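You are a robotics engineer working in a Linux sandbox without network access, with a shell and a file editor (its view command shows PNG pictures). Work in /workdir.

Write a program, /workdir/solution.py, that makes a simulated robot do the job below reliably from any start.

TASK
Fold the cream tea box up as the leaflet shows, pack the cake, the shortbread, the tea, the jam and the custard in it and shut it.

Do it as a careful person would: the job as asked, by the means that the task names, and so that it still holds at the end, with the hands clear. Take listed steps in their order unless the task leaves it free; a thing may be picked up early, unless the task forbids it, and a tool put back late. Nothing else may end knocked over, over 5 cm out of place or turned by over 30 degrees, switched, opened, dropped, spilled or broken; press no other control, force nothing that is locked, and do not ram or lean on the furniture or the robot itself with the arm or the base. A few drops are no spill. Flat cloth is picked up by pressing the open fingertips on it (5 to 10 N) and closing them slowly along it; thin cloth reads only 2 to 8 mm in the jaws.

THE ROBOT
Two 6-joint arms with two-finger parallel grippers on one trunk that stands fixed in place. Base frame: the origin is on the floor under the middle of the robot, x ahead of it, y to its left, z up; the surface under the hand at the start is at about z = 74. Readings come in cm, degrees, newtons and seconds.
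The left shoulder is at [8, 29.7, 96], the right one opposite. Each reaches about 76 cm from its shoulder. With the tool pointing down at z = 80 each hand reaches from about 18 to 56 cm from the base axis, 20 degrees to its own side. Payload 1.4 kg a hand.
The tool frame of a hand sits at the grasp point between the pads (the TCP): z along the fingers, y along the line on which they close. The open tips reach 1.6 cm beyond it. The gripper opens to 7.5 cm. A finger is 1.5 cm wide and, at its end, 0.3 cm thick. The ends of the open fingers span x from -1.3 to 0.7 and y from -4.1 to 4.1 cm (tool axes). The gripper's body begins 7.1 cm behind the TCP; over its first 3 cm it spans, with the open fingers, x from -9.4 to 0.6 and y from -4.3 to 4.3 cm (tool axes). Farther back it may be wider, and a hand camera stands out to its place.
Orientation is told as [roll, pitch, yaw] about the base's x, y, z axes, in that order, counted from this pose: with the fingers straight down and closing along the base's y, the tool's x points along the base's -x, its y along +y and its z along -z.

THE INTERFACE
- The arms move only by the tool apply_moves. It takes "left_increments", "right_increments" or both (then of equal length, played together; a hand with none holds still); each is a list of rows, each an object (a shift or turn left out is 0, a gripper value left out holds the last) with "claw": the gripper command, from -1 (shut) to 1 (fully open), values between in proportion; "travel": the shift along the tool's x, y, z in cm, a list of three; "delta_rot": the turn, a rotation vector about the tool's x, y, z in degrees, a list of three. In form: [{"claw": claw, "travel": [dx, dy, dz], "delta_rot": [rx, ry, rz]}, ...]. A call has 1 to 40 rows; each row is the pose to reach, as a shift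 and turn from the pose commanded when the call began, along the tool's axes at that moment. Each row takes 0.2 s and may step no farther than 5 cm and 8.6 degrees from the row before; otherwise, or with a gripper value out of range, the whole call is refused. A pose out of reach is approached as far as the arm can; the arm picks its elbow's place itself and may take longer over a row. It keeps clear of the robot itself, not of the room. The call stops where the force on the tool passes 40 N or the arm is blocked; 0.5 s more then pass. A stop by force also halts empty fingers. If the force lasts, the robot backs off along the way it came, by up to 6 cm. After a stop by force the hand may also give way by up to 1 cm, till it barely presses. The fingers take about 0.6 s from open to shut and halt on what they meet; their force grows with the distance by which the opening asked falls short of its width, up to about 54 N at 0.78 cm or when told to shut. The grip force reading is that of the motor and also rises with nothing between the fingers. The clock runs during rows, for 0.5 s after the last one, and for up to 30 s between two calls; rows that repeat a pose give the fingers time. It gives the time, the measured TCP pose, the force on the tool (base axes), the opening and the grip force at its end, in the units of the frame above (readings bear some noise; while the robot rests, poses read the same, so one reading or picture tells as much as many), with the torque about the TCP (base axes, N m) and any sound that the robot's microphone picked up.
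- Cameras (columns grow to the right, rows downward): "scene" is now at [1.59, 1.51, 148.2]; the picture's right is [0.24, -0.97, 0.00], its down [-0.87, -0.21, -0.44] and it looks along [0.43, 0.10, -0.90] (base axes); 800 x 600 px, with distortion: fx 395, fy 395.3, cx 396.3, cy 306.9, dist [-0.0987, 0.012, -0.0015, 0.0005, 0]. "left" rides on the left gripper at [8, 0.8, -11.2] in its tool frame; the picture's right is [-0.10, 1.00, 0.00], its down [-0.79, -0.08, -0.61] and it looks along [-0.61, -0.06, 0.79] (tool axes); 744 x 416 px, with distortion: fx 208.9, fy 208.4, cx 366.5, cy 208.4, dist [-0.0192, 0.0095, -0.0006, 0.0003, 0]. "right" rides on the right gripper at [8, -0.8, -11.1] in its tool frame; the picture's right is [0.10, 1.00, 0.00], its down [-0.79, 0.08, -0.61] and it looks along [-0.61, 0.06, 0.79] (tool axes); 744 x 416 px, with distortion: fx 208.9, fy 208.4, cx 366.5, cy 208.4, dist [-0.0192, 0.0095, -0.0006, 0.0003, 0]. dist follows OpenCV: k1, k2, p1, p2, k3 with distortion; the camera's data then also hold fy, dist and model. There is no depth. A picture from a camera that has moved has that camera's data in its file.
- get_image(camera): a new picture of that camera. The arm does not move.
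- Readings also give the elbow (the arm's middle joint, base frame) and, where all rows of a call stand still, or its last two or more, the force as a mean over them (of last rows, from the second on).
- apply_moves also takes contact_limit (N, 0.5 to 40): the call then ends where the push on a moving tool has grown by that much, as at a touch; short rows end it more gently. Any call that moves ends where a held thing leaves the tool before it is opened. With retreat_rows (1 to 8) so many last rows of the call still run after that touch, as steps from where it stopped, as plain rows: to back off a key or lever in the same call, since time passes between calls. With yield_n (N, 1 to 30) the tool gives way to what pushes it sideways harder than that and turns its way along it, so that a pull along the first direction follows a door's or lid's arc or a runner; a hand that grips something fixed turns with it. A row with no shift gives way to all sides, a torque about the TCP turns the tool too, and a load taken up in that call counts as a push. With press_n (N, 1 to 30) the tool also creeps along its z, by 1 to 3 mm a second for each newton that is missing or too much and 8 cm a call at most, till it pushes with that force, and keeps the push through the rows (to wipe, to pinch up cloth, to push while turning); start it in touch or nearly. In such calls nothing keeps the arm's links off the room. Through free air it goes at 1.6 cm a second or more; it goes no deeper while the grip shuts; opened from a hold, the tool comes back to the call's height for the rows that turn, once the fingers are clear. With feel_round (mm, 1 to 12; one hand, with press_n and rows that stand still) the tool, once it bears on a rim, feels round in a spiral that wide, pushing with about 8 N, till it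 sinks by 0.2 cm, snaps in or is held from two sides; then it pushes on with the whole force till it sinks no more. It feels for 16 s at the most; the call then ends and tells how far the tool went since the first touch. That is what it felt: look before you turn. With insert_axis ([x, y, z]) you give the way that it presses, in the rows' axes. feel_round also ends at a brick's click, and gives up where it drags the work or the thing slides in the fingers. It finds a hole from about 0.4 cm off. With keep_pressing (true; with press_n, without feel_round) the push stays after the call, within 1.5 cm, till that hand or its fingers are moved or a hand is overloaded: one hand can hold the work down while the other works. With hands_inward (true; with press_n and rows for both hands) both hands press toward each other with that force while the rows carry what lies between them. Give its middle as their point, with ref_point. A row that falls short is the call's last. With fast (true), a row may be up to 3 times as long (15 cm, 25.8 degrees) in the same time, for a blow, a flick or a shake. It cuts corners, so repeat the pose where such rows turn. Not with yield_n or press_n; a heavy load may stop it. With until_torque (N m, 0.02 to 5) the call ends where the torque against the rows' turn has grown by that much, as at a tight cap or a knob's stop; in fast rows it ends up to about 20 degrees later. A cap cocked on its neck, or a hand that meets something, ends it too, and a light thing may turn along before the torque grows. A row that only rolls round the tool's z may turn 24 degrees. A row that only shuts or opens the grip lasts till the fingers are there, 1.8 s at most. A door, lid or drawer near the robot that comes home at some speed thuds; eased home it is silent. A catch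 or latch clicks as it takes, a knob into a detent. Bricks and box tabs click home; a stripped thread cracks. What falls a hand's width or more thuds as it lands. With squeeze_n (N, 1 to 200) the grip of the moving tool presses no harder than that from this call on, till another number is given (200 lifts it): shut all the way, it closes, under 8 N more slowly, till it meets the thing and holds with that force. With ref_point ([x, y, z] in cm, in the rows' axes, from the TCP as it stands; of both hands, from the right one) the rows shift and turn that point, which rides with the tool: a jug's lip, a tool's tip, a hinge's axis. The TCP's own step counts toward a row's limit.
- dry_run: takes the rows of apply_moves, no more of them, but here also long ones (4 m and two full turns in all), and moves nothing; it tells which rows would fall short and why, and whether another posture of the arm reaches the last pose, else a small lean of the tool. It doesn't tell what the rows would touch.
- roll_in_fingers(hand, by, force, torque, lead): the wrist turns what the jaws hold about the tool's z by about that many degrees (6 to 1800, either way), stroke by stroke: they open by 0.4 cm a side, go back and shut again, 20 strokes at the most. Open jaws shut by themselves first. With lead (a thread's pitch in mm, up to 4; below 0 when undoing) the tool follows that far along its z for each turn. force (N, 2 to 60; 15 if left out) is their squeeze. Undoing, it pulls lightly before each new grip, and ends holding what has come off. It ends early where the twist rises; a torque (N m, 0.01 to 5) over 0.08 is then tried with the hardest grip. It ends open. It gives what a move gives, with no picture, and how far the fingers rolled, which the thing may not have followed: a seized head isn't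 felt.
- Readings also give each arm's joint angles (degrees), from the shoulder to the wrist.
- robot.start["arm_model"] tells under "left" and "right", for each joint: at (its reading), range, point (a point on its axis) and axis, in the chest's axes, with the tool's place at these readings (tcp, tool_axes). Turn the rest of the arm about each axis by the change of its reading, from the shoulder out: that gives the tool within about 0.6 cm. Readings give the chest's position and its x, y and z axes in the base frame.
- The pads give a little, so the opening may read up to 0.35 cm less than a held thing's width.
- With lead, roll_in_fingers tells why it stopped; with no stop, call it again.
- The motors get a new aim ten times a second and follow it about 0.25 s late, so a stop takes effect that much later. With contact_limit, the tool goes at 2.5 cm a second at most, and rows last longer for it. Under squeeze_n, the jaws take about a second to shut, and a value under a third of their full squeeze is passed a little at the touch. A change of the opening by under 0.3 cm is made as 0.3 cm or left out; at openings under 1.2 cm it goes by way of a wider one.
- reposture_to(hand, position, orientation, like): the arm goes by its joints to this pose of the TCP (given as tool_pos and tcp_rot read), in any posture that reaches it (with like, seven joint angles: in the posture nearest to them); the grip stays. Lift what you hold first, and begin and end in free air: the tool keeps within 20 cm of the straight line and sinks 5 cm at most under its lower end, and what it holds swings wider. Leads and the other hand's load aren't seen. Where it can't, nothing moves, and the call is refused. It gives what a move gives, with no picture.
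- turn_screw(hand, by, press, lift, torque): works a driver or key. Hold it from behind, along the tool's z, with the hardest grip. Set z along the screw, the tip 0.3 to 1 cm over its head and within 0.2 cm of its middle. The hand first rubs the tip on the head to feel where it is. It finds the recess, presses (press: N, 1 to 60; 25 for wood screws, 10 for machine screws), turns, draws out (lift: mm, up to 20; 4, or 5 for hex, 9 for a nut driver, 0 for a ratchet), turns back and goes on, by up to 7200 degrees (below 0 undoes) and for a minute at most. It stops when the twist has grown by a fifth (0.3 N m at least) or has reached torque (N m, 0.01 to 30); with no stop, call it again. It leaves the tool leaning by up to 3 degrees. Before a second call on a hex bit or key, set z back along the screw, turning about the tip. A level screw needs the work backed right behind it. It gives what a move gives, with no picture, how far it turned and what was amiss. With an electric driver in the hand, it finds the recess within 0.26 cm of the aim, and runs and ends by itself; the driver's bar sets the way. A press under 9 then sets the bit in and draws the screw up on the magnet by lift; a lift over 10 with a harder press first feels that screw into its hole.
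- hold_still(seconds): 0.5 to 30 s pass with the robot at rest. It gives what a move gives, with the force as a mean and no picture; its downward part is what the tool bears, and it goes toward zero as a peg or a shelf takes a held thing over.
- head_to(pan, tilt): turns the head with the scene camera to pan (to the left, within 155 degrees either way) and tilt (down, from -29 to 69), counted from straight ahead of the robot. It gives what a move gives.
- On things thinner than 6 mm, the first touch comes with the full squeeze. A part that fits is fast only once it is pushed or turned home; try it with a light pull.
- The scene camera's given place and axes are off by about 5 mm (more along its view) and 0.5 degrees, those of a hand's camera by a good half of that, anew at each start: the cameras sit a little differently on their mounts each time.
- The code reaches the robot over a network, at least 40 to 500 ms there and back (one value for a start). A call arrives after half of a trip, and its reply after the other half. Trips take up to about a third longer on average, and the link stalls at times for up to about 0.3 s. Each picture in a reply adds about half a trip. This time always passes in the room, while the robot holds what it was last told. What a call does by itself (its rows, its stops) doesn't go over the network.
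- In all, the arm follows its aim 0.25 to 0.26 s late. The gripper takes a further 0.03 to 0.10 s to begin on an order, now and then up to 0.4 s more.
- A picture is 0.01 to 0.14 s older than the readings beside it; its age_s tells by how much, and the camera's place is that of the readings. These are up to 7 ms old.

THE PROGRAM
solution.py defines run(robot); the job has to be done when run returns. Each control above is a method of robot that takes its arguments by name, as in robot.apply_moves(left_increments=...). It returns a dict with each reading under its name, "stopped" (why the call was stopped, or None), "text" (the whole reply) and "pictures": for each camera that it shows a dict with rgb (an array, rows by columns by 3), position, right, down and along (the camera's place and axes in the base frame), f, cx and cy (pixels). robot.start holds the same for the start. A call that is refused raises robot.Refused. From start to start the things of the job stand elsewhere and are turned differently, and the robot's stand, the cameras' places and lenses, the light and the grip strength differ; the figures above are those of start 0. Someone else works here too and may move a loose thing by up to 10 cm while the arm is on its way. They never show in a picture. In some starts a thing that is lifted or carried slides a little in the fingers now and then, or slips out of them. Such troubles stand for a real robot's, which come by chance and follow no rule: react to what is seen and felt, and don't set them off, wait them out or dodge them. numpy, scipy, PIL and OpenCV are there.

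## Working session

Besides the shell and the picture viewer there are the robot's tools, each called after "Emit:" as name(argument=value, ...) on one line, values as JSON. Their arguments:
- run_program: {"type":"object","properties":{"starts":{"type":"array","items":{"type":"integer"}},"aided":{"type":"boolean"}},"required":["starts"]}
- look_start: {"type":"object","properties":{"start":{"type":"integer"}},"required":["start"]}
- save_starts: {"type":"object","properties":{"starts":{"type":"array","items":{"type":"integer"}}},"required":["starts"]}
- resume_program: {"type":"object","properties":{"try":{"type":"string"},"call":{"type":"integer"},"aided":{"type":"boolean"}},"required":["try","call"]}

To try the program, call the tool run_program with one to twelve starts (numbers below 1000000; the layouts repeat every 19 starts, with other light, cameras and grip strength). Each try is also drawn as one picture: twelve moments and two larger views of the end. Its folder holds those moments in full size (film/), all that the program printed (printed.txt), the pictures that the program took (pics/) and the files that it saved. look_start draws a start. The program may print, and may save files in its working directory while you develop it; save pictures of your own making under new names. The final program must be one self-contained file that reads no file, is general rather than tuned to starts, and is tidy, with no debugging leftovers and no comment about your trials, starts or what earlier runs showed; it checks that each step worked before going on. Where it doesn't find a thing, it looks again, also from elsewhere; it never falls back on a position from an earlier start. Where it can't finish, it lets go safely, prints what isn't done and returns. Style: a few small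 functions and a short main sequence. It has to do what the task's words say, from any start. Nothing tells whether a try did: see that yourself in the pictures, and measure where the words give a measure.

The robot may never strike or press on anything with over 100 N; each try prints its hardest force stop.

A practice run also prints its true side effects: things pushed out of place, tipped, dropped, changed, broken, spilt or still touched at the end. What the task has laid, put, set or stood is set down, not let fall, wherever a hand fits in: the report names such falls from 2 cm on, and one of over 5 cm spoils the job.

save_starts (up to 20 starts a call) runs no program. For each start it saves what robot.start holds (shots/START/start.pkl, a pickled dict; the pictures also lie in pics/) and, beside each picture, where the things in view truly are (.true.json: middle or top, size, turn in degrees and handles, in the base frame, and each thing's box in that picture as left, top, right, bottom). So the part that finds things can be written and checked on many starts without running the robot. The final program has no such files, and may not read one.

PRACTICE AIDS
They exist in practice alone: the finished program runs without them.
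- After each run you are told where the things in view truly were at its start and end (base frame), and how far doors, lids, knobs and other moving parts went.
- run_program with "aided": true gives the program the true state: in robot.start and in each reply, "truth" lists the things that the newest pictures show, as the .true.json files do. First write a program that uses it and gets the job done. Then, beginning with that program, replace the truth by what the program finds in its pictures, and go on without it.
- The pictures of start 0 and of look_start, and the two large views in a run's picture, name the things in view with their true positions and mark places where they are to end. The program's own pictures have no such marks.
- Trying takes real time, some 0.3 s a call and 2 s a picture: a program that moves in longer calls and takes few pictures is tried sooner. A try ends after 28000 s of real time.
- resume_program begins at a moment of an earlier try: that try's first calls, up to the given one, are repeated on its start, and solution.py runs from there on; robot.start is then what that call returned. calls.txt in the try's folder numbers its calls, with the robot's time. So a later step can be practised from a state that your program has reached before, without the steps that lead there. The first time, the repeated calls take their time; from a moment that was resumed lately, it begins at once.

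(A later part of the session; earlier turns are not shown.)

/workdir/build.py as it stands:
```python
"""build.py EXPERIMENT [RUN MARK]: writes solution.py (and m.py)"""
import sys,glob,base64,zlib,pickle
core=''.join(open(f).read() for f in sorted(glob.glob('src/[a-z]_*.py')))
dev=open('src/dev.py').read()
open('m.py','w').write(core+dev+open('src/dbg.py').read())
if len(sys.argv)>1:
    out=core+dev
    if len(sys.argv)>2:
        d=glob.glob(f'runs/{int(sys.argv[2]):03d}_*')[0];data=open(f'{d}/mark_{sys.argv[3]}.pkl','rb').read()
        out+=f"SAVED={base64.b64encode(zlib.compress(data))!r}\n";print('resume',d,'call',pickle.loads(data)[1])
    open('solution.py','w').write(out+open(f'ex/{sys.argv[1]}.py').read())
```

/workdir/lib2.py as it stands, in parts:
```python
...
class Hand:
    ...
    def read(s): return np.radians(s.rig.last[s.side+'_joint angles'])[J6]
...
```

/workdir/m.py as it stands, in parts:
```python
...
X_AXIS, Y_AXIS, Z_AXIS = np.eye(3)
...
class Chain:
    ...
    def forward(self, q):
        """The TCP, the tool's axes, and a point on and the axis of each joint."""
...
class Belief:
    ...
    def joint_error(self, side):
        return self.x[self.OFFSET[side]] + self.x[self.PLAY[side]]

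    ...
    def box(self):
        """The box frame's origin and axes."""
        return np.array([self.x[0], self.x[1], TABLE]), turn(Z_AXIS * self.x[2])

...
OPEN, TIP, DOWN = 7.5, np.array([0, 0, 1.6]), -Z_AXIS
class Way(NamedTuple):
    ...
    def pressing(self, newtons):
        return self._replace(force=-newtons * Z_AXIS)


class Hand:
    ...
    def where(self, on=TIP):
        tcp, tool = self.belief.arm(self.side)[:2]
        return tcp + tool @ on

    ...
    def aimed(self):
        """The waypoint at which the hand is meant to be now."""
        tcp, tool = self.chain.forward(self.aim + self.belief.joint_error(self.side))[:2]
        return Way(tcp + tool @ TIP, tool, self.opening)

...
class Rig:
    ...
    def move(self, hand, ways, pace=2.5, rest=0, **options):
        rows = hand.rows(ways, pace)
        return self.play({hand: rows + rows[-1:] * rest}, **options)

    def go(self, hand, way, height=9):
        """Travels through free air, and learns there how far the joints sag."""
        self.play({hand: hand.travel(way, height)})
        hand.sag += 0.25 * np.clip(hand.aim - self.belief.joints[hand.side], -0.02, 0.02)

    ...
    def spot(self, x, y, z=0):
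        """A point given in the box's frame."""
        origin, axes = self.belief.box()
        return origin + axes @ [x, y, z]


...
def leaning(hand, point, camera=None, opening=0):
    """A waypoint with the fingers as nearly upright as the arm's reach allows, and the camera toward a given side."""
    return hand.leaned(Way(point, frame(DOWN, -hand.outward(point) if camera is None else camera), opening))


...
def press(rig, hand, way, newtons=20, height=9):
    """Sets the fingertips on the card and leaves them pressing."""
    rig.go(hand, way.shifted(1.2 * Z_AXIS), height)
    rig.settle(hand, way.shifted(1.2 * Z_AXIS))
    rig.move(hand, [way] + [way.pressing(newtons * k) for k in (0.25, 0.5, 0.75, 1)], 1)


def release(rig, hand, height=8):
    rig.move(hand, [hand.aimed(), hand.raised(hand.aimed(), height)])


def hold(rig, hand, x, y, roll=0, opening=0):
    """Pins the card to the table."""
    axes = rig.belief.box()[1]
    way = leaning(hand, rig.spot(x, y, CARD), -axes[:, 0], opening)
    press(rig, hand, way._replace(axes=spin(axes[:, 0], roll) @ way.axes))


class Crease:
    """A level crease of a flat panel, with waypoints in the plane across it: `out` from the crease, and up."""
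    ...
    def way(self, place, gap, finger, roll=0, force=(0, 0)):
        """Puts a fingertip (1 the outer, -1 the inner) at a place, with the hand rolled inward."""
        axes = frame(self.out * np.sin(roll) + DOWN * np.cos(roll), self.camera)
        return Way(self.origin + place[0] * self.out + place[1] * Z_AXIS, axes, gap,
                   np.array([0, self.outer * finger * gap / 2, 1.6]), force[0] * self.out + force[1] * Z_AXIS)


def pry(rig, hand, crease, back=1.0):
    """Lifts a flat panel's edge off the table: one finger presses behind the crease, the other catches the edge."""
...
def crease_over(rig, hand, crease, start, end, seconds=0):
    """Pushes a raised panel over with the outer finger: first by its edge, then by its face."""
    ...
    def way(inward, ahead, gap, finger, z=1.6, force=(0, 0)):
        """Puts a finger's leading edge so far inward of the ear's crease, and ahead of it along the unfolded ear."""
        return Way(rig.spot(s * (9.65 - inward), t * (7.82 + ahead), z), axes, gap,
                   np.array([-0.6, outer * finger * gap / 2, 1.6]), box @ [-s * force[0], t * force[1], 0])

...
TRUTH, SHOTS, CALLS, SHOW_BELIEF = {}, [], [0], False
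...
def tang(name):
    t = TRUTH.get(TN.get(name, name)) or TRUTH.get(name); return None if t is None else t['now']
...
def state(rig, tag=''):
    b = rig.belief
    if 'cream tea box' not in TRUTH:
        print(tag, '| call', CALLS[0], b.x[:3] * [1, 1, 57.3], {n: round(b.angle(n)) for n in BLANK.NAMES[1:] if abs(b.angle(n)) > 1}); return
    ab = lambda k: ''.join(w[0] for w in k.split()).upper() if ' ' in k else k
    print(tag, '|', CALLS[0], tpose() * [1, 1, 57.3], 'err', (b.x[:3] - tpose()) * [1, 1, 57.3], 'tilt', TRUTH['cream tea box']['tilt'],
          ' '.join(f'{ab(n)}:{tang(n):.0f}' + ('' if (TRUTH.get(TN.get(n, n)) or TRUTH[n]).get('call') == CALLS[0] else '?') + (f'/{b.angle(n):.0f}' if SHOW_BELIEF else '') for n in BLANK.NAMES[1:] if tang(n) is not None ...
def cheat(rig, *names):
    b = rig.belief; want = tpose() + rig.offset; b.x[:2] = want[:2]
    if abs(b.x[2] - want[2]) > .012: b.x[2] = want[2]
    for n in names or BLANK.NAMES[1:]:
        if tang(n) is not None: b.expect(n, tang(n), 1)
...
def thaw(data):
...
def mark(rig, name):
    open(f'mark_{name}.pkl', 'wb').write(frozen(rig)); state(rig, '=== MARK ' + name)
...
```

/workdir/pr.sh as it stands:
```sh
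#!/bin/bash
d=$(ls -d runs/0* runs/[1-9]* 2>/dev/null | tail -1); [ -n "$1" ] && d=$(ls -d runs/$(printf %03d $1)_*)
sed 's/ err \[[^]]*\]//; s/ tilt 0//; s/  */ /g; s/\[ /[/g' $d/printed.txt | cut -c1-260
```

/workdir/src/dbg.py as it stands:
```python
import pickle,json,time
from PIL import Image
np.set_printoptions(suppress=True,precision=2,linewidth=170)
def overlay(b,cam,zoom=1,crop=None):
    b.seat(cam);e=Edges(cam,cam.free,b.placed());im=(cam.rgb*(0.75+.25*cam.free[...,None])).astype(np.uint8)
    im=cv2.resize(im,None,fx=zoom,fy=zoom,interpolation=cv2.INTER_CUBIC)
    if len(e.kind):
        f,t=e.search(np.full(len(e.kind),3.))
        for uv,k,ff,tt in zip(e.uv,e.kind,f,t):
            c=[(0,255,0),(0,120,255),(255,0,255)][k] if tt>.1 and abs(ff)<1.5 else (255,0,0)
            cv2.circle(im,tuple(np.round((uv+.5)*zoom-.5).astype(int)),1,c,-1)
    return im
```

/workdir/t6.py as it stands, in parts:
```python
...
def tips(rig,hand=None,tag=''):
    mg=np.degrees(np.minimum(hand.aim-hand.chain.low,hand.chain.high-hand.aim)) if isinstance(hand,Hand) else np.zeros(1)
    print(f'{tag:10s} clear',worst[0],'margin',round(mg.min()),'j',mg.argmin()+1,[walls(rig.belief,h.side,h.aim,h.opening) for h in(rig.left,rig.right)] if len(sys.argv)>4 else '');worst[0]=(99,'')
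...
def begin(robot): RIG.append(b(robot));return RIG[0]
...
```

Emit:
resume_program(try="036_start9", call=193, aided=true)

```text
start 9: the program ran to its end; ended at 496 s after 8 calls; force stops 0; side effects: teabox is still touched; picture: runs/038_start9/film.png
truly, at the start (base frame, cm): cream tea box middle [39.3, -10.7, 74.1], turned 177.0 degrees; cake middle [24.3, 31.7, 75.2], turned 40.0 degrees; cream tea box inside top [39.3, -10.8, 74.3], turned 177.0 degrees; shortbread middle [30.7, 14.3, 75.0], turned -126.0 degrees; tea middle [47.9, 35.7, 74.9], turned -82.0 degrees; jam middle [53.3, 17.2, 75.0], turned -121.0 degrees; custard middle [43.6, 19.3, 75.2], turned 138.0 degrees; cream tea box right front ear middle [27.6, 0.7, 74.1], turned to -0.0 degrees (shut 90.0, open 0.0); cream tea box right side middle [27.0, -10.0, 74.1], turned to 0.0 degrees (shut 90.0, open 0.0); cream tea box front wall middle [39.9, 0.1, 74.1], turned to -0.0 degrees (shut 90.0, open 0.0); cream tea box wall top middle [40.1, 3.1, 74.1], turned to -0.0 degrees (shut 90.0, open 0.0); cream tea box right back ear middle [26.4, -20.7, 74.1], turned to 0.0 degrees (shut 90.0, open 0.0); cream tea box inner wall middle [40.2, 6.1, 74.1], turned to -0.0 degrees (shut 90.0, open 0.0); cream tea box back wall middle [38.7, -21.5, 74.1], turned to -0.0 degrees (shut 90.0, open 0.0); cream tea box left front ear middle [52.2, -0.6, 74.1], turned to -0.0 degrees (shut 90.0, open 0.0); cream tea box left side middle [51.6, -11.4, 74.1], turned to 0.0 degrees (shut 90.0, open 0.0)
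truly, at the end (base frame, cm): cream tea box middle [37.9, -9.4, 74.1], turned 176.0 degrees; cake middle [24.3, 31.7, 75.2], turned 40.0 degrees; cream tea box inside top [37.9, -9.6, 74.3], turned 176.0 degrees; shortbread middle [30.7, 14.3, 75.0], turned -126.0 degrees; tea middle [47.9, 35.7, 74.9], turned -82.0 degrees; jam middle [53.3, 17.2, 75.0], turned -121.0 degrees; custard middle [43.6, 19.3, 75.2], turned 138.0 degrees; cream tea box inner wall middle [38.4, -2.0, 77.1], turned to 108.8 degrees (shut 90.0, open 0.0); cream tea box front wall middle [38.5, -1.3, 76.8], turned to 89.8 degrees (shut 90.0, open 0.0); cream tea box back wall middle [37.1, -20.2, 74.1], turned to 0.0 degrees (shut 90.0, open 0.0); cream tea box wall top middle [38.4, -1.6, 79.6], turned to 69.6 degrees (shut 90.0, open 0.0); cream tea box right back ear middle [30.6, -16.5, 76.8], turned to 94.6 degrees (shut 90.0, open 0.0); cream tea box right front ear middle [31.7, -1.1, 76.8], turned to 89.6 degrees (shut 90.0, open 0.0); cream tea box left back ear middle [44.1, -17.5, 76.9], turned to 93.8 degrees (shut 90.0, open 0.0); cream tea box right side middle [28.2, -8.7, 76.8], turned to 89.3 degrees (shut 90.0, open 0.0); cream tea box left side middle [47.6, -10.1, 76.8], turned to 88.5 degrees (shut 90.0, open 0.0)
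truly, parts that move: cream tea box right front ear turns from 90 (shut) to 0 (open) degrees: -0 at the start, -0 to 89.6 on the way, 89.6 at the end; cream tea box right side turns from 90 (shut) to 0 (open) degrees: 0 at the start, 0 to 89.4 on the way, 89.3 at the end; cream tea box front wall turns from 90 (shut) to 0 (open) degrees: -0 at the start, -0 to 90 on the way, 89.8 at the end; cream tea box wall top turns from 90 (shut) to 0 (open) degrees: -0 at the start, -0 to 87.5 on the way, 69.6 at the end; cream tea box right back ear turns from 90 (shut) to 0 (open) degrees: 0 at the start, 0 to 95 on the way, 94.6 at the end; cream tea box inner wall turns from 90 (shut) to 0 (open) degrees: -0 at the start, -0 to 109.8 on the way, 108.8 at the end; cream tea box back wall turns from 90 (shut) to 0 (open) degrees: -0 at the start, -0 to 1.9 on the way, 0 at the end; cream tea box left front ear turns from 90 (shut) to 0 (open) degrees: -0 at the start, -0 to -0 on the way, -0 at the end
back l aim [-0.   6.9  3.7] tips [ 0.5 10.7  3.9] [0.5 4.8 3.7] F [-5.5  5.7  2.9] w 5.98 0.3  | 194 [ 38.4 -10.1  -3. ] err [0.5 0.3 1. ] tilt 0 front:83 top:72 inner:49 LS:89 LFE:90? LBE:94 RS:89 RFE:89 RBE:95
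down l aim [-0.   6.8  2.7] tips [0.1 9.9 1.8] [0.1 4.6 1.7] F [0.5 0.3 3.3] w 5.29 0.5  | 195 [38.4 -9.9 -3. ] err [0.5 0.1 1. ] tilt 0 front:87 top:82 inner:55 LS:89 LFE:90? LBE:94 RS:89 RFE:89 RBE:95
down l aim [-0.   7.2  1.9] tips [-0.4  9.9  0.7] [-0.4  5.3  0.6] F [ 5.7 -5.   0. ] w 4.62 0.4  | 196 [38.2 -9.1 -3. ] err [ 0.7 -0.7  1. ] tilt 0 front:86 top:80 inner:55 LS:89 LFE:90? LBE:94 RS:89 RFE:89 RBE:95
down l aim [-0.   7.6  1.3] tips [-0.6  9.9  0.3] [-0.6  6.2  0.2] F [ 5.8 -7.1  0. ] w 3.7 4.1  | 197 [37.9 -9.  -3. ] err [ 1.  -0.8  1. ] tilt 1 front:87 top:75 inner:72 LS:89 LFE:90? LBE:94 RS:89 RFE:89 RBE:95
pinch 10 l aim [-0.   7.8  1.1] tips [-0.6  9.4  0.5] [-0.6  7.4  0.4] F [ 3.9 -2.5  0.6] w 2.0 8.9  | 198 [37.8 -9.4 -4. ] err [ 1.1 -0.4  2. ] tilt 2 front:89 top:79 inner:89 back:2 LS:89 LFE:90? LBE:94 RS:89 RFE:90 RBE:95
pinch 16 l aim [-0.   7.8  1.1] tips [-0.6  9.3  0.6] [-0.6  7.9  0.5] F [ 2.4 -3.3 -0.8] w 1.43 11.7  | 199 [37.9 -9.4 -4. ] err [ 1.  -0.4  2. ] tilt 2 front:89 top:71 inner:103 back:2 LS:89 LFE:90? LBE:94 RS:89 RFE:90 RBE:95
pinch 22 l aim [-0.   7.8  1.1] tips [-0.6  9.2  0.6] [-0.6  8.3  0.5] F [ 4.8 -3.1  0. ] w 0.87 19.7  | 200 [37.9 -9.4 -4. ] err [ 1.  -0.4  2. ] tilt 2 front:90 top:70 inner:110 back:2 LS:89 LFE:90? LBE:94 RS:89 RFE:90 RBE:95
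let go l aim [-0.   7.8  1.1] tips [-0.3 10.5  0.6] [-0.4  6.5  0.6] F [ 0.4 -0.2 -1.1] w 3.98 0.1  | 201 [37.9 -9.4 -4. ] err [ 1.  -0.4  2. ] tilt 0 front:90 top:70 inner:109 LS:88 LFE:90? LBE:94 RS:89 RFE:90 RBE:95
=== MARK pinch | 201 [37.9 -9.4 -4. ] err [ 1.  -0.4  2. ] tilt 0 front:90 top:70 inner:109 LS:88 LFE:90? LBE:94 RS:89 RFE:90 RBE:95
```

```bash
cd /workdir; cat > ex/e11.py <<'E'
def run(robot):
    rig = begin(robot); L, R = rig.left, rig.right
    cheat(rig)
    release(rig, R, 9)
    crease = Crease(rig, 'front', (0, 0), -X_AXIS)
    rig.move(L, [crease.way((-0.35, 7.5), 4, 0)], squeeze_n=200)
    press(rig, L, crease.way((-0.45, 5.4), 0, 0), 18, 7); tips(rig, L, 'top')
    rig.move(L, [crease.way((-0.45, 7.5), 0, 0)]); tips(rig, L, 'top off')
    rig.go(R, leaning(R, rig.spot(4, -24, 8), -Y_AXIS, OPEN), 9)
    hold(rig, L, -2.5, -4.5, -25); tips(rig, L, 'hold'); cheat(rig)
    mark(rig, 'locked')
    for name in ('left wing', 'right wing'):
        pry(rig, R, Crease(rig, name, (0, -22.8), -Y_AXIS)); cheat(rig); state(rig, name)
        crease_over(rig, R, Crease(rig, name, (0, -22.8), -Y_AXIS), np.radians(max(15, tang(name))), np.radians(160), 2); cheat(rig)
    pry(rig, R, Crease(rig, 'flap', (-2, 0), -X_AXIS)); cheat(rig); state(rig, 'flap')
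    crease_over(rig, R, Crease(rig, 'flap', (-2, 0), -X_AXIS), np.radians(max(15, tang('flap'))), np.radians(170), 2); cheat(rig)
    mark(rig, 'flap')
E
python3 build.py e11 38 pinch; python3 t6.py e11 38 pinch
```

```text
resume runs/038_start9 call 201
top        clear (np.float64(5.7), 'L.r2-R.f1') margin 25 j 4 
top off    clear (np.float64(7.7), 'L.j5-R.body') margin 21 j 4 
hold       clear (np.float64(5.0), 'L.f2-R.r1') margin 65 j 2 
locked     clear (99, '') margin 0 j 1 
shut       clear (np.float64(8.1), 'L.r2-R.r1') margin 34 j 6 
rolled     clear (np.float64(7.7), 'L.r2-R.body') margin 35 j 6 
shut       clear (np.float64(7.9), 'L.r2-R.body') margin 34 j 6 
rolled     clear (np.float64(7.7), 'L.r2-R.body') margin 35 j 6 
ready      clear (np.float64(7.8), 'L.r2-R.body') margin 34 j 6 
edge       clear (np.float64(7.9), 'L.r2-R.r1') margin 35 j 6 
face       clear (np.float64(8.2), 'L.body-R.r1') margin 35 j 6 
face       clear (np.float64(7.9), 'L.body-R.body') margin 35 j 6 
off        clear (np.float64(8.0), 'L.body-R.r1') margin 33 j 4 
shut       clear (np.float64(1.8), 'right.r1-beam') margin 23 j 3 
rolled     clear (np.float64(0.3), 'right.r1-beam') margin 22 j 4 
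shut       clear (np.float64(2.3), 'right.r1-beam') margin 23 j 3 
rolled     clear (np.float64(0.4), 'right.r1-beam') margin 22 j 4 
ready      clear (np.float64(2.3), 'right.r1-beam') margin 25 j 3 
edge       clear (np.float64(1.6), 'right.r1-beam') margin 33 j 3 
face       clear (np.float64(3.7), 'right.r1-beam') margin 36 j 3 
face       clear (np.float64(7.6), 'L.body-R.body') margin 38 j 6 
off        clear (np.float64(2.6), 'right.r1-beam') margin 35 j 3 
shut       clear (np.float64(9.3), 'L.body-R.r2') margin 54 j 4 
rolled     clear (np.float64(9.4), 'L.j5-R.j4') margin 52 j 5 
shut       clear (np.float64(10.9), 'L.j5-R.j4') margin 54 j 4 
rolled     clear (np.float64(9.4), 'L.j5-R.j4') margin 52 j 5 
ready      clear (np.float64(10.6), 'L.j5-R.j4') margin 54 j 4 
edge       clear (np.float64(16.0), 'L.r2-R.r1') margin 49 j 4 
face       clear (np.float64(16.3), 'L.body-R.r1') margin 50 j 4 
face       clear (np.float64(13.9), 'L.r2-R.r1') margin 54 j 4 
off        clear (np.float64(14.1), 'L.body-R.r1') margin 41 j 4 
flap       clear (99, '') margin 0 j 1 
robot s 167.09999999999943 cpu 4.529520273208618
```

Emit:
resume_program(try="038_start9", call=201, aided=true)

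```text
start 9: the program ran to its end; ended at 659 s after 112 calls; force stops 3, the hardest at 48 N; side effects: teabox front is still touched; teabox inner is still touched; picture: runs/039_start9/film.png
truly, at the start (base frame, cm): cream tea box middle [39.3, -10.7, 74.1], turned 177.0 degrees; cake middle [24.3, 31.7, 75.2], turned 40.0 degrees; cream tea box inside top [39.3, -10.8, 74.3], turned 177.0 degrees; shortbread middle [30.7, 14.3, 75.0], turned -126.0 degrees; tea middle [47.9, 35.7, 74.9], turned -82.0 degrees; jam middle [53.3, 17.2, 75.0], turned -121.0 degrees; custard middle [43.6, 19.3, 75.2], turned 138.0 degrees; cream tea box right front ear middle [27.6, 0.7, 74.1], turned to -0.0 degrees (shut 90.0, open 0.0); cream tea box right side middle [27.0, -10.0, 74.1], turned to 0.0 degrees (shut 90.0, open 0.0); cream tea box front wall middle [39.9, 0.1, 74.1], turned to -0.0 degrees (shut 90.0, open 0.0); cream tea box wall top middle [40.1, 3.1, 74.1], turned to -0.0 degrees (shut 90.0, open 0.0); cream tea box right back ear middle [26.4, -20.7, 74.1], turned to 0.0 degrees (shut 90.0, open 0.0); cream tea box inner wall middle [40.2, 6.1, 74.1], turned to -0.0 degrees (shut 90.0, open 0.0); cream tea box back wall middle [38.7, -21.5, 74.1], turned to -0.0 degrees (shut 90.0, open 0.0); cream tea box left front ear middle [52.2, -0.6, 74.1], turned to -0.0 degrees (shut 90.0, open 0.0); cream tea box left side middle [51.6, -11.4, 74.1], turned to 0.0 degrees (shut 90.0, open 0.0)
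truly, at the end (base frame, cm): cream tea box middle [33.4, -20.1, 78.0], turned 175.0 degrees; cream tea box inside top [33.4, -20.2, 78.2], turned 175.0 degrees; shortbread middle [30.7, 14.3, 75.0], turned -126.0 degrees; tea middle [47.9, 35.7, 74.9], turned -82.0 degrees; jam middle [53.3, 17.2, 75.0], turned -121.0 degrees; custard middle [43.6, 19.3, 75.2], turned 138.0 degrees; cream tea box front wall middle [34.1, -11.7, 76.5], turned to 89.8 degrees (shut 90.0, open 0.0); cream tea box inner wall middle [34.0, -12.2, 76.9], turned to 103.9 degrees (shut 90.0, open 0.0); cream tea box wall top middle [34.2, -10.7, 79.0], turned to 76.5 degrees (shut 90.0, open 0.0); cream tea box left front ear middle [40.8, -12.5, 76.7], turned to 89.6 degrees (shut 90.0, open 0.0); cream tea box lid flap middle [31.0, -49.2, 76.4], turned to 8.0 degrees (shut 90.0, open 0.0); cream tea box lid middle [31.8, -39.5, 78.0], turned to 14.5 degrees (shut 90.0, open 0.0); cream tea box left side middle [43.2, -19.6, 80.3], turned to 88.6 degrees (shut 90.0, open 0.0); cream tea box right side middle [23.8, -18.1, 80.3], turned to 88.6 degrees (shut 90.0, open 0.0); cream tea box right lid wing middle [20.6, -38.9, 78.0], turned to 0.0 degrees (shut 90.0, open 0.0); cream tea box left back ear middle [39.7, -26.1, 84.0], turned to 93.4 degrees (shut 90.0, open 0.0)
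truly, parts that move: cream tea box right front ear turns from 90 (shut) to 0 (open) degrees: -0 at the start, -0 to 89.8 on the way, 89.6 at the end; cream tea box right side turns from 90 (shut) to 0 (open) degrees: 0 at the start, 0 to 89.4 on the way, 88.6 at the end; cream tea box front wall turns from 90 (shut) to 0 (open) degrees: -0 at the start, -0 to 90.3 on the way, 89.8 at the end; cream tea box wall top turns from 90 (shut) to 0 (open) degrees: -0 at the start, -0 to 87.5 on the way, 76.5 at the end; cream tea box right back ear turns from 90 (shut) to 0 (open) degrees: 0 at the start, 0 to 95 on the way, 94.3 at the end; cream tea box inner wall turns from 90 (shut) to 0 (open) degrees: -0 at the start, -0 to 110.8 on the way, 103.9 at the end; cream tea box back wall turns from 90 (shut) to 0 (open) degrees: -0 at the start, -29.6 to 2 on the way, -28.4 at the end; cream tea box left front ear turns from 90 (shut) to 0 (open) degrees: -0 at the start, -0 to 89.6 on the way, 89.6 at the end
:90 top:76 inner:105 back:-28? lid:11 flap:19 LS:89 LFE:90? LBE:93? LW:-2? RS:89 RFE:90 RBE:94?
rolled r aim [ -2.  -29.3   1.4] tips [ -2.3 -27.6  -0. ] [ -2.3 -30.7   2.2] F [ 1.7  0.1 16.5] w 3.75 0.0  | 290 [ 33.4 -20.2  -5. ] err [0.6 0.9 0. ] tilt 28 front:90 top:76 inner:105 back:-28? lid:11 flap:19 LS:89 LFE:90? LBE:93? LW:-2? RS:89 RFE:90 RBE:94?
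shut r aim [ -2.  -30.3   0.1] tips [ -2.3 -28.1  -0.1] [ -2.3 -31.9  -0.3] F [ 1.2 -3.2 13. ] w 3.75 0.1  | 296 [ 33.3 -20.2  -5. ] err [0.7 0.9 0. ] tilt 28 front:90 top:76 inner:105 back:-28? lid:11 flap:19 LS:89 LFE:90? LBE:93? LW:-2? RS:89 RFE:90 RBE:94?
rolled r aim [ -2.  -29.3   1.4] tips [ -2.3 -28.   -0. ] [ -2.2 -30.9   2.2] F [ 0.9 -2.1 15. ] w 3.66 0.1  | 297 [ 33.3 -20.2  -5. ] err [0.7 0.9 0. ] tilt 28 front:90 top:76 inner:105 back:-28? lid:11 flap:19 LS:89 LFE:90? LBE:93? LW:-2? RS:89 RFE:90 RBE:94?
flap | 299 [ 33.4 -20.2  -5. ] err [0.6 0.8 0. ] tilt 28 front:90 top:76 inner:104 back:-28? lid:12 flap:8 LS:89 LFE:90? LBE:93? LW:-2? RS:89 RFE:90 RBE:94?
ready r aim [ -2.  -30.5   0.3] tips [ -2.4 -26.6   0.5] [ -2.3 -34.    0.5] F [-0.4 -1.1  3.1] w 7.45 0.0  | 304 [ 33.4 -20.2  -5. ] err [0.6 0.8 0. ] tilt 28 front:90 top:76 inner:104 back:-28? lid:12 flap:10 LS:89 LFE:90? LBE:93? LW:-2? RS:89 RFE:90 RBE:94?
edge r aim [ -2.  -28.    3.2] tips [ -2.6 -24.5   3.3] [ -2.6 -29.5   3.1] F [ 3.9 -1.8 -1.7] w 4.97 0.0  | 305 [ 33.4 -20.1  -5. ] err [0.6 0.7 0. ] tilt 28 front:90 top:77 inner:104 back:-28? lid:12 flap:8 LS:89 LFE:90? LBE:93? LW:-2? RS:89 RFE:90 RBE:94?
face r aim [ -2.  -26.4   3.1] tips [ -1.9 -24.7   3.1] [ -1.9 -27.7   3. ] F [ 4.1 -3.4 -1.5] w 2.97 0.1  | 308 [ 33.4 -20.1  -5. ] err [0.6 0.7 0. ] tilt 28 front:90 top:77 inner:104 back:-28? lid:12 flap:8 LS:89 LFE:90? LBE:93? LW:-2? RS:89 RFE:90 RBE:94?
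face r aim [ -2.  -24.3   0.9] tips [ -2.1 -23.1   1.1] [ -2.1 -26.1   1.2] F [ 0.3 -1.2  5.8] w 2.97 0.0  | 311 [ 33.4 -20.1  -5. ] err [0.6 0.7 0. ] tilt 28 front:90 top:76 inner:104 back:-28? lid:14 flap:16 LS:89 LFE:90? LBE:93? LW:-2? RS:89 RFE:90 RBE:94?
off r aim [ -2.  -28.8   7.1] tips [ -1.4 -28.5   7.6] [ -1.4 -31.5   7.7] F [ 0.1  0.8 -2.2] w 2.97 0.1  | 313 [ 33.4 -20.1  -5. ] err [0.6 0.7 0. ] tilt 28 front:90 top:76 inner:104 back:-28? lid:14 flap:8 LS:89 LFE:90? LBE:93? LW:-2? RS:89 RFE:90 RBE:94?
=== MARK flap | 313 [ 33.4 -20.1  -5. ] err [0.6 0.8 0. ] tilt 28 front:90 top:76 inner:104 back:-28? lid:14 flap:8 LS:89 LFE:90? LBE:93? LW:-2? RS:89 RFE:90 RBE:94?
```

```bash
cd /workdir; ./pr.sh | sed 's/ front:[0-9]* top:[0-9?]* inner:[0-9?]*\(.* \)LS.*RBE:[0-9?]*/\1/' | head -34
```

```text
top l aim [-0. 7.7 5.6] tips [-1.3 9.3 0.9] [-1.3 8.5 0.8] F [-0.4 -0.6 4.3] w 0.85 50.2 | 205 [36.7 -8.2 -6. ] tilt 2 back:2 
top off l aim [-0. 7.7 7.6] tips [0.5 8.1 7.5] [0.5 7.3 7.5] F [0.6 -0.4 -1.1] w 0.85 51.0 | 206 [38.3 -9.6 -6. ] tilt 3 back:-2 
hold l aim [-2.5 -4.5 0.3] tips [-3.6 -3.9 -0.4] [-3.6 -4.6 0.1] F [0.3 6.7 26.5] w 0.85 51.6 | 213 [33.9 -19.9 -4. ] tilt 30 back:-28 lid:-4 
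=== MARK locked | 213 [33.9 -19.9 -4. ] tilt 30 back:-28 lid:-4 
shut r aim [10.7 -22.8 0.1] tips [8.1 -22.8 0.8] [13.4 -22.9 0.6] F [3.1 0.8 26.6] w 5.31 12.8 | 218 [33.8 -20.1 -5. ] tilt 29 back:-28? lid:20 flap:18 
rolled r aim [10.3 -22.8 1.9] tips [8. -22.8 0.5] [11.9 -22.8 3.5] F [-11.7 4.9 31.6] w 4.97 0.1 | 219 [33.8 -20.2 -5. ] tilt 29 back:-28? lid:22 flap:18 
 !! 220 ['stopped in row 5 (right hand): the force on the tool passed its limit at 43 N (the readings are from after the stop); the commanded pose is now the measured one']
shut r aim [10.7 -22.8 0.1] tips [9.7 -23.1 0.2] [13.6 -23. 0.1] F [-0.3 -0.5 31. ] w 3.82 0.0 | 225 [34.3 -20.5 -2. ] tilt 28 back:-28? lid:24 flap:16 
rolled r aim [9.7 -22.8 1.4] tips [9.4 -22.9 0.2] [12.2 -22.8 2.6] F [-2.9 1.2 22.4] w 3.68 0.0 | 226 [34.3 -20.5 -2. ] tilt 28 back:-28? lid:22 flap:17 
left wing | 228 [34. -20.2 -4. ] tilt 31 back:-28? lid:7 flap:8 
ready r aim [11. -22.8 0.3] tips [7.6 -22.7 1.4] [15.1 -22.6 1.4] F [0.2 -0.7 7.8] w 7.5 0.1 | 234 [33.8 -20.2 -4. ] tilt 30 back:-28? lid:9 flap:20 
edge r aim [8.5 -22.8 3.3] tips [4.2 -23. 3.1] [9.2 -23.1 2.8] F [4.5 0.4 -2.3] w 5.04 0.0 | 235 [33.6 -20. -5. ] tilt 31 back:-28? lid:6 flap:8 
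face r aim [6.8 -22.8 3.1] tips [5.2 -22.8 2.9] [8.3 -22.8 2.9] F [5.3 0.6 -1.5] w 3.04 0.0 | 238 [33.6 -20. -5. ] tilt 31 back:-28? lid:5 flap:8 
face r aim [4.9 -22.8 1.4] tips [4. -22.7 1.8] [7. -22.7 1.8] F [0. 2.3 6.6] w 3.04 0.1 | 241 [33.5 -20.1 -5. ] tilt 30 back:-28? lid:7 flap:17 
off r aim [9.2 -22.8 7.1] tips [9.6 -23.1 8.1] [12.6 -23.1 8.3] F [-0.9 -0.6 -2.9] w 3.04 0.1 | 243 [33.6 -20.1 -5. ] tilt 31 back:-28? lid:7 flap:8 
 !! 244 ["right hand out of reach, approached as far as the arm can: row 7 (row 7: the arm would meet the robot's body; short by 1.3 cm and 0.0 degrees)"]
 !! 245 ["right hand out of reach, approached as far as the arm can: row 1 (row 1: the arm would meet the robot's body; short by 1.2 cm and 1.0 degrees)"]
 !! 246 ["right hand out of reach, approached as far as the arm can: row 1 (row 1: the arm would meet the robot's body; short by 1.4 cm and 1.0 degrees)"]
 !! 247 ["right hand out of reach, approached as far as the arm can: row 1 (row 1: the arm would meet the robot's body; short by 1.5 cm and 1.0 degrees)"]
 !! 248 ["right hand out of reach, approached as far as the arm can: row 1 (row 1: the arm would meet the robot's body; short by 1.5 cm and 1.0 degrees)"]
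 !! 249 ["right hand out of reach, approached as far as the arm can: row 1 (row 1: the arm would meet the robot's body; short by 1.4 cm and 1.0 degrees)"]
 !! 250 ["right hand out of reach, approached as far as the arm can: row 1 (row 1: the arm would meet the robot's body; short by 1.9 cm and 1.0 degrees)"]
 !! 251 ["right hand out of reach, approached as far as the arm can: row 1 (row 1: the arm would meet the robot's body; short by 3.9 cm and 7.0 degrees)"]
 !! 252 ["right hand out of reach, approached as far as the arm can: row 1 (row 1: the arm would meet the robot's body; short by 2.8 cm and 5.0 degrees)"]
 !! 253 ["right hand out of reach, approached as far as the arm can: row 1 (row 1: the arm would meet the robot's body; short by 3.4 cm and 6.0 degrees)"]
 !! 254 ["right hand out of reach, approached as far as the arm can: row 1 (row 1: the arm would meet the robot's body; short by 3.2 cm and 6.0 degrees)"]
shut r aim [-10.5 -22.6 6.4] tips [-12.4 -22.7 6.4] [-8.6 -22.6 6.5] F [2.6 0.9 1.1] w 3.84 0.0 | 254 [33.6 -20.1 -5. ] tilt 31 back:-28? lid:7 flap:8 
 !! 255 ["right hand out of reach, approached as far as the arm can: row 1 (row 1: the arm would meet the robot's body; short by 1.7 cm and 2.0 degrees)"]
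rolled r aim [-10.8 -22.6 6.2] tips [-12.7 -22.6 6.1] [-8.8 -22.6 6.2] F [-0.2 0.7 2.8] w 3.84 0.1 | 255 [33.6 -20.1 -5. ] tilt 31 back:-28? lid:7 flap:8 
 !! 256 ["right hand out of reach, approached as far as the arm can: row 12 (row 12: the arm would meet the robot's body; short by 0.7 cm and 2.0 degrees)"]
 !! 257 ["right hand out of reach, approached as far as the arm can: row 1 (row 1: the arm would meet the robot's body; short by 0.8 cm and 6.0 degrees)"]
 !! 258 ['stopped in row 2 (right hand): the force on the tool passed its limit at 48 N (the readings are from after the stop); the commanded pose is now the measured one']
shut r aim [-10.3 -21.6 1.4] tips [-11.7 -21.5 1.5] [-8. -21.4 1. ] F [-1.1 -0.1 21.4] w 3.66 0.1 | 261 [33.5 -20.3 -5. ] tilt 27 back:-28? lid:35 flap:13 
 !! 262 ["right hand out of reach, approached as far as the arm can: row 2 (row 2: the arm would meet the robot's body; short by 1.3 cm and 1.0 degrees)"]
```

```bash
cd /workdir; sed -n 199,208p runs/039_start9/calls.txt | cut -c1-420; head -c 1500 runs/039_start9/printed.txt; awk '$1>=202 && $1<=206 {print $1,$2,$3,$4}' runs/039_start9/track.log
```

```text
199 491.7 s apply_moves
200 493.7 s apply_moves
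201 495.6 s apply_moves
202 497.2 s apply_moves
203 498.5 s apply_moves
204 499.8 s apply_moves
205 501.9 s apply_moves
206 503.1 s apply_moves
207 506.8 s apply_moves
208 509.3 s apply_moves
top l aim [-0.   7.7  5.6] tips [-1.3  9.3  0.9] [-1.3  8.5  0.8] F [-0.4 -0.6  4.3] w 0.85 50.2  | 205 [36.7 -8.2 -6. ] err [ 1.8 -0.4  2. ] tilt 2 front:90 top:71 inner:109 back:2 LS:88 LFE:90? LBE:93 RS:88 RFE:90 RBE:94
top off l aim [-0.   7.7  7.6] tips [0.5 8.1 7.5] [0.5 7.3 7.5] F [ 0.6 -0.4 -1.1] w 0.85 51.0  | 206 [38.3 -9.6 -6. ] err [0.2 1.  2. ] tilt 3 front:90 top:70 inner:110 back:-2 LS:88 LFE:90? LBE:93 RS:88 RFE:90 RBE:94
hold l aim [-2.5 -4.5  0.3] tips [-3.6 -3.9 -0.4] [-3.6 -4.6  0.1] F [ 0.3  6.7 26.5] w 0.85 51.6  | 213 [ 33.9 -19.9  -4. ] err [ 4.6 11.3  0. ] tilt 30 front:90 top:70 inner:110 back:-28 lid:-4 LS:88 LFE:90? LBE:93 LW:-1 RS:88? RFE:90 RBE:94?
=== MARK locked | 213 [ 33.9 -19.9  -4. ] err [0.6 0.8 0. ] tilt 30 front:90 top:70 inner:110 back:-28 lid:-4 LS:88 LFE:90? LBE:93 LW:-1 RS:88? RFE:90 RBE:94?
shut r aim [ 10.7 -22.8   0.1] tips [  8.1 -22.8   0.8] [ 13.4 -22.9   0.6] F [ 3.1  0.8 26.6] w 5.31 12.8  | 218 [ 33.8 -20.1  -5. ] err [0.7 1.  1. ] tilt 29 front:90 top:71 inner:109 back:-28? lid:20 flap:18 LS:88 LFE:90? LBE:93? LW:2 RS:88 RFE:90 RBE:94?
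rolled r aim [ 10.3 -22.8   1.9] tips [  8.  -22.8   0.5] [ 11.9 -22.8   3.5] F [-11.7   4.9  31.6] w 4.97 0.1  | 219 [ 33.8 -20.2  -5. ] err [0.7 1.1 1. ] tilt 29 front:90 top:71 inner:109 back:-28? lid:22 flap:18 LS:88 LFE:90? LBE:93? LW:-0 RS:88 RFE:90 RBE:94?
   !! 220 ['stopped in row 5 (right hand): the force on the tool passed its limit at 43 N (the readings are from after the stop); t202 1 1 5
203 0 1 3
204 0 1 3
205 0 1 6
206 0 1 3
```

```bash
cd /workdir; cat > t9.py <<'E'
from m import *
import sys,glob
d=glob.glob(f'runs/{int(sys.argv[1]):03d}_*')[0]
rig=thaw(open(glob.glob(f'runs/{int(sys.argv[2]):03d}_*')[0]+f'/mark_{sys.argv[3]}.pkl','rb').read())[0]
o,B=rig.belief.box()
for l in np.loadtxt(d+'/track.log'):
    if int(sys.argv[4])<=l[0]<=int(sys.argv[5]):
        h=rig.right if l[1] else rig.left; e=rig.belief.joint_error(h.side)
        def tip(q):
            p,r=h.chain.forward(q+e)[:2]; return (p+r@TIP-o)@B
        v=l[4:].tolist(); aim,cmd,drag,tq,sag,q0,q1=[np.array(v[6*k:6*k+6]) for k in range(7)]
        print(int(l[0]),h.side,int(l[3]),'aim',tip(aim),'cmd',tip(cmd),'from',tip(q0),'to',tip(q1),'F',np.array(v[42:45]))
E
python3 t9.py 39 38 pinch 202 207; python3 t9.py 38 38 pinch 198 201
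```

```text
202 right 5 aim [-2.5  -6.64  9.  ] cmd [-1.54 -6.38 10.07] from [-2.44 -6.6   0.07] to [-1.71 -6.47  9.28] F [-0.4 -0.7 -1.5]
203 left 3 aim [-0.17  8.98  7.65] cmd [-0.18  8.94  9.32] from [-0.41  8.38  0.69] to [-0.58  8.97  7.63] F [ 0.  -0.5 -2.4]
204 left 3 aim [-0.17  8.88  6.75] cmd [-0.27  8.83  5.85] from [-0.58  8.97  7.63] to [-0.15  8.75  6.86] F [0.1 0.6 1.7]
205 left 6 aim [-0.18  8.88  5.55] cmd [-2.04 10.9  -0.59] from [-0.15  8.75  6.86] to [-1.45 10.12  0.84] F [-0.4 -0.6  4.3]
206 left 3 aim [-0.17  8.88  7.65] cmd [0.26 8.45 8.97] from [-1.45 10.12  0.84] to [0.34 8.85 7.5 ] F [ 0.6 -0.4 -1.1]
207 right 15 aim [  2.72 -22.94   8.  ] cmd [  2.8  -23.31   7.42] from [-2.01 -6.45  9.39] to [  2.93 -22.71   8.26] F [0.  0.4 1.8]
198 left 9 aim [-0.    7.8   1.05] cmd [-0.    7.75  2.12] from [-0.57  8.07  0.28] to [-0.59  8.39  0.44] F [ 3.8 -2.6  0.6]
199 left 7 aim [-0.    7.8   1.05] cmd [-0.    7.75  2.12] from [-0.59  8.39  0.44] to [-0.56  8.59  0.54] F [ 2.3 -3.4 -0.8]
200 left 7 aim [-0.    7.8   1.05] cmd [-0.    7.75  2.12] from [-0.56  8.59  0.54] to [-0.57  8.73  0.54] F [ 4.7 -3.3  0. ]
201 left 5 aim [-0.    7.8   1.05] cmd [-0.    7.75  2.12] from [-0.57  8.73  0.54] to [-0.36  8.5   0.59] F [ 0.4 -0.2 -1.1]
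```

```bash
cd /workdir; ls runs/039_start9/film runs/039_start9; cat > ex/e9.py <<'E'
def run(robot):
    rig = begin(robot); L, R = rig.left, rig.right
    cheat(rig)
    release(rig, R, 9); tips(rig, L, 'R up'); print(TRUTH['cream tea box'])
    crease = Crease(rig, 'front', (0, 0), -X_AXIS)
    rig.move(L, [crease.way((-0.35, 7.5), 4, 0)], squeeze_n=200); tips(rig, L, 'L up'); print(TRUTH['cream tea box'])
    rig.move(L, [crease.way((-0.35, 7.5), 0, 0)], 1, 3); tips(rig, L, 'L shut'); print(TRUTH['cream tea box'])
    mark(rig, 'up')
    for z in (6, 5, 4, 3):
        rig.move(L, [crease.way((-0.5, z), 0, 0)], 1); tips(rig, L, 'press')
    rig.move(L, [crease.way((-0.5, 7.5), 0, 0)]); tips(rig, L, 'top off')
    mark(rig, 'pressed')
E
python3 build.py e9 38 pinch
```

```text
runs/039_start9:
calls.txt
film
film.png
mark_flap.pkl
mark_locked.pkl
printed.txt
solution.py
track.log

runs/039_start9/film:
00_481s.png
01_507s.png
02_507s.png
03_534s.png
04_534s.png
05_564s.png
06_564s.png
07_595s.png
08_595s.png
09_627s.png
10_627s.png
11_659s.png
resume runs/038_start9 call 201
```

Emit:
resume_program(try="038_start9", call=201, aided=true)

```text
start 9: the program ran to its end; ended at 506 s after 8 calls; force stops 0; side effects: teabox front is still touched; teabox inner is still touched; picture: runs/040_start9/film.png
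truly, at the start (base frame, cm): cream tea box middle [39.3, -10.7, 74.1], turned 177.0 degrees; cake middle [24.3, 31.7, 75.2], turned 40.0 degrees; cream tea box inside top [39.3, -10.8, 74.3], turned 177.0 degrees; shortbread middle [30.7, 14.3, 75.0], turned -126.0 degrees; tea middle [47.9, 35.7, 74.9], turned -82.0 degrees; jam middle [53.3, 17.2, 75.0], turned -121.0 degrees; custard middle [43.6, 19.3, 75.2], turned 138.0 degrees; cream tea box right front ear middle [27.6, 0.7, 74.1], turned to -0.0 degrees (shut 90.0, open 0.0); cream tea box right side middle [27.0, -10.0, 74.1], turned to 0.0 degrees (shut 90.0, open 0.0); cream tea box front wall middle [39.9, 0.1, 74.1], turned to -0.0 degrees (shut 90.0, open 0.0); cream tea box wall top middle [40.1, 3.1, 74.1], turned to -0.0 degrees (shut 90.0, open 0.0); cream tea box right back ear middle [26.4, -20.7, 74.1], turned to 0.0 degrees (shut 90.0, open 0.0); cream tea box inner wall middle [40.2, 6.1, 74.1], turned to -0.0 degrees (shut 90.0, open 0.0); cream tea box back wall middle [38.7, -21.5, 74.1], turned to -0.0 degrees (shut 90.0, open 0.0); cream tea box left front ear middle [52.2, -0.6, 74.1], turned to -0.0 degrees (shut 90.0, open 0.0); cream tea box left side middle [51.6, -11.4, 74.1], turned to 0.0 degrees (shut 90.0, open 0.0)
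truly, at the end (base frame, cm): cream tea box middle [37.5, -9.0, 81.2], turned 175.0 degrees; cake middle [24.3, 31.7, 75.2], turned 40.0 degrees; cream tea box inside top [37.5, -9.2, 81.3], turned 175.0 degrees; shortbread middle [30.7, 14.3, 75.0], turned -126.0 degrees; tea middle [47.9, 35.7, 74.9], turned -82.0 degrees; jam middle [53.3, 17.2, 75.0], turned -121.0 degrees; custard middle [43.6, 19.3, 75.2], turned 138.0 degrees; cream tea box front wall middle [38.1, -1.0, 84.0], turned to 89.9 degrees (shut 90.0, open 0.0); cream tea box inner wall middle [38.0, -1.6, 84.2], turned to 108.2 degrees (shut 90.0, open 0.0); cream tea box wall top middle [37.9, -1.3, 86.7], turned to 72.1 degrees (shut 90.0, open 0.0); cream tea box back wall middle [36.5, -19.8, 80.9], turned to -1.5 degrees (shut 90.0, open 0.0); cream tea box left front ear middle [44.8, -1.9, 84.4], turned to 89.6 degrees (shut 90.0, open 0.0); cream tea box right back ear middle [29.9, -16.0, 83.4], turned to 94.4 degrees (shut 90.0, open 0.0); cream tea box right front ear middle [31.3, -0.6, 83.7], turned to 89.6 degrees (shut 90.0, open 0.0); cream tea box left back ear middle [43.4, -17.3, 84.1], turned to 93.5 degrees (shut 90.0, open 0.0); cream tea box left side middle [47.0, -10.0, 84.4], turned to 88.4 degrees (shut 90.0, open 0.0)
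truly, parts that move: cream tea box right front ear turns from 90 (shut) to 0 (open) degrees: -0 at the start, -0 to 89.6 on the way, 89.6 at the end; cream tea box right side turns from 90 (shut) to 0 (open) degrees: 0 at the start, 0 to 89.3 on the way, 89.3 at the end; cream tea box front wall turns from 90 (shut) to 0 (open) degrees: -0 at the start, -0 to 89.9 on the way, 89.9 at the end; cream tea box wall top turns from 90 (shut) to 0 (open) degrees: -0 at the start, -0 to 72.1 on the way, 72.1 at the end; cream tea box right back ear turns from 90 (shut) to 0 (open) degrees: 0 at the start, 0 to 94.6 on the way, 94.4 at the end; cream tea box inner wall turns from 90 (shut) to 0 (open) degrees: -0 at the start, -0 to 108.8 on the way, 108.2 at the end; cream tea box back wall turns from 90 (shut) to 0 (open) degrees: -0 at the start, -1.8 to -0 on the way, -1.5 at the end; cream tea box left front ear turns from 90 (shut) to 0 (open) degrees: -0 at the start, -0 to 89.6 on the way, 89.6 at the end
9 -8.5 -4. ] err [ 0.6 -0.1  0. ] tilt 0 front:87 top:63 inner:79 LS:88 LFE:89 LBE:94 RS:89? RFE:89 RBE:95
{'name': 'cream tea box', 'centre': [37.9, -8.5, 74.2], 'size': [19.3, 16.3, 0.3], 'yaw': 176.0, 'tilt': 0, 'foot_top_z': [74.0, 74.3], 'call': 202}
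L up l aim [-0.   7.8  7.6] tips [-0.6  9.8  7.6] [-0.6  5.7  7.6] F [-0.1 -0.2 -2.4] w 4.07 4.4  | 203 [37.3 -7.9 -6. ] err [ 1.2 -0.7  2. ] tilt 2 front:86 top:62 inner:79 back:-2 LS:88 LFE:89 LBE:94 RS:89? RFE:89 RBE:95
{'name': 'cream tea box', 'centre': [37.3, -7.9, 80.8], 'size': [19.3, 16.3, 0.3], 'yaw': 174.0, 'tilt': 2, 'foot_top_z': [80.3, 81.3], 'call': 203}
   !! 204 ['stopped in row 1 (left hand): the held thing left the tool; the commanded pose is now the measured one']
L shut l aim [-0.7  8.   7.7] tips [-0.7  9.2  7.7] [-0.7  6.7  7.7] F [ 0.2 -0.9 -0.5] w 2.55 1.4  | 204 [37.3 -8.2 -6. ] err [ 1.2 -0.4  2. ] tilt 10 front:88 top:63 inner:98 LS:89 LFE:90 LBE:94 RS:89? RFE:90 RBE:94
{'name': 'cream tea box', 'centre': [37.3, -8.2, 80.4], 'size': [19.3, 16.3, 0.3], 'yaw': 174.0, 'tilt': 10, 'foot_top_z': [78.5, 82.3], 'call': 204}
=== MARK up | 204 [37.3 -8.2 -6. ] err [ 1.2 -0.4  2. ] tilt 10 front:88 top:63 inner:98 LS:89 LFE:90 LBE:94 RS:89? RFE:90 RBE:94
press l aim [-0.   7.7  6.2] tips [-0.6  8.7  6.2] [-0.6  7.8  6.1] F [ 0.  -0.5  1.8] w 0.85 51.6  | 205 [37.2 -8.9 -5. ] err [1.3 0.3 1. ] tilt 3 front:90 top:72 inner:108 back:-1 LS:88 LFE:90 LBE:94 RS:89? RFE:90 RBE:94
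press l aim [-0.   7.7  5.2] tips [-0.3  8.4  5.6] [-0.3  7.6  5.6] F [-0.7  0.3  1.2] w 0.85 50.5  | 206 [37.6 -9.1 -5. ] err [0.9 0.5 1. ] tilt 4 front:90 top:72 inner:108 back:-1 LS:88 LFE:90 LBE:94 RS:89? RFE:90 RBE:94
press l aim [-0.   7.7  4.2] tips [-0.2  8.4  4.6] [-0.2  7.5  4.6] F [-0.5 -0.8  1.1] w 0.85 51.4  | 207 [37.6 -9.2 -5. ] err [0.9 0.6 1. ] tilt 4 front:90 top:72 inner:108 back:-1 LS:88 LFE:90 LBE:94 RS:89? RFE:90 RBE:94
press l aim [-0.   7.7  3.2] tips [-0.3  8.4  3.6] [-0.3  7.6  3.6] F [-1.3  0.4  1.1] w 0.85 50.9  | 208 [37.6 -9.1 -5. ] err [0.9 0.5 1. ] tilt 4 front:90 top:72 inner:108 back:-1 LS:88 LFE:90 LBE:94 RS:89? RFE:90 RBE:94
top off l aim [-0.   7.7  7.6] tips [-0.3  8.5  7.3] [-0.3  7.7  7.3] F [ 0.4 -1.1 -1.6] w 0.85 50.6  | 209 [37.6 -9.1 -5. ] err [0.9 0.5 1. ] tilt 3 front:90 top:72 inner:108 back:-2 LS:88 LFE:90 LBE:94 RS:89? RFE:90 RBE:94
=== MARK pressed | 209 [37.6 -9.1 -5. ] err [0.9 0.5 1. ] tilt 3 front:90 top:72 inner:108 back:-2 LS:88 LFE:90 LBE:94 RS:89? RFE:90 RBE:94
```

```bash
cd /workdir; cat > ex/e9.py <<'E'
def T(rig): return f"{tang('front'):.1f} {tang('top'):.1f} {tang('inner'):.1f}"
def run(robot):
    rig = begin(robot); L, R = rig.left, rig.right
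    here = L.aimed()._replace(point=L.where())
    L.aim = rig.belief.joints['left']
    for n, push in ((30, 0), (30, 12), (200, 0), (200, 20)):
        rig.move(L, [here._replace(opening=0)], 1, 6, squeeze_n=n); tips(rig, L, f'pinch {n} ' + T(rig))
        if push: rig.move(L, [here._replace(opening=0).pressing(push)], 1, 12); tips(rig, L, f'push {n} ' + T(rig))
        rig.move(L, [here._replace(opening=2)], 1, 8); tips(rig, L, 'let go ' + T(rig))
        if tang('top') > 84: break
    mark(rig, 'pinch')
E
python3 build.py e9 38 pinch
```

```text
resume runs/038_start9 call 201
```

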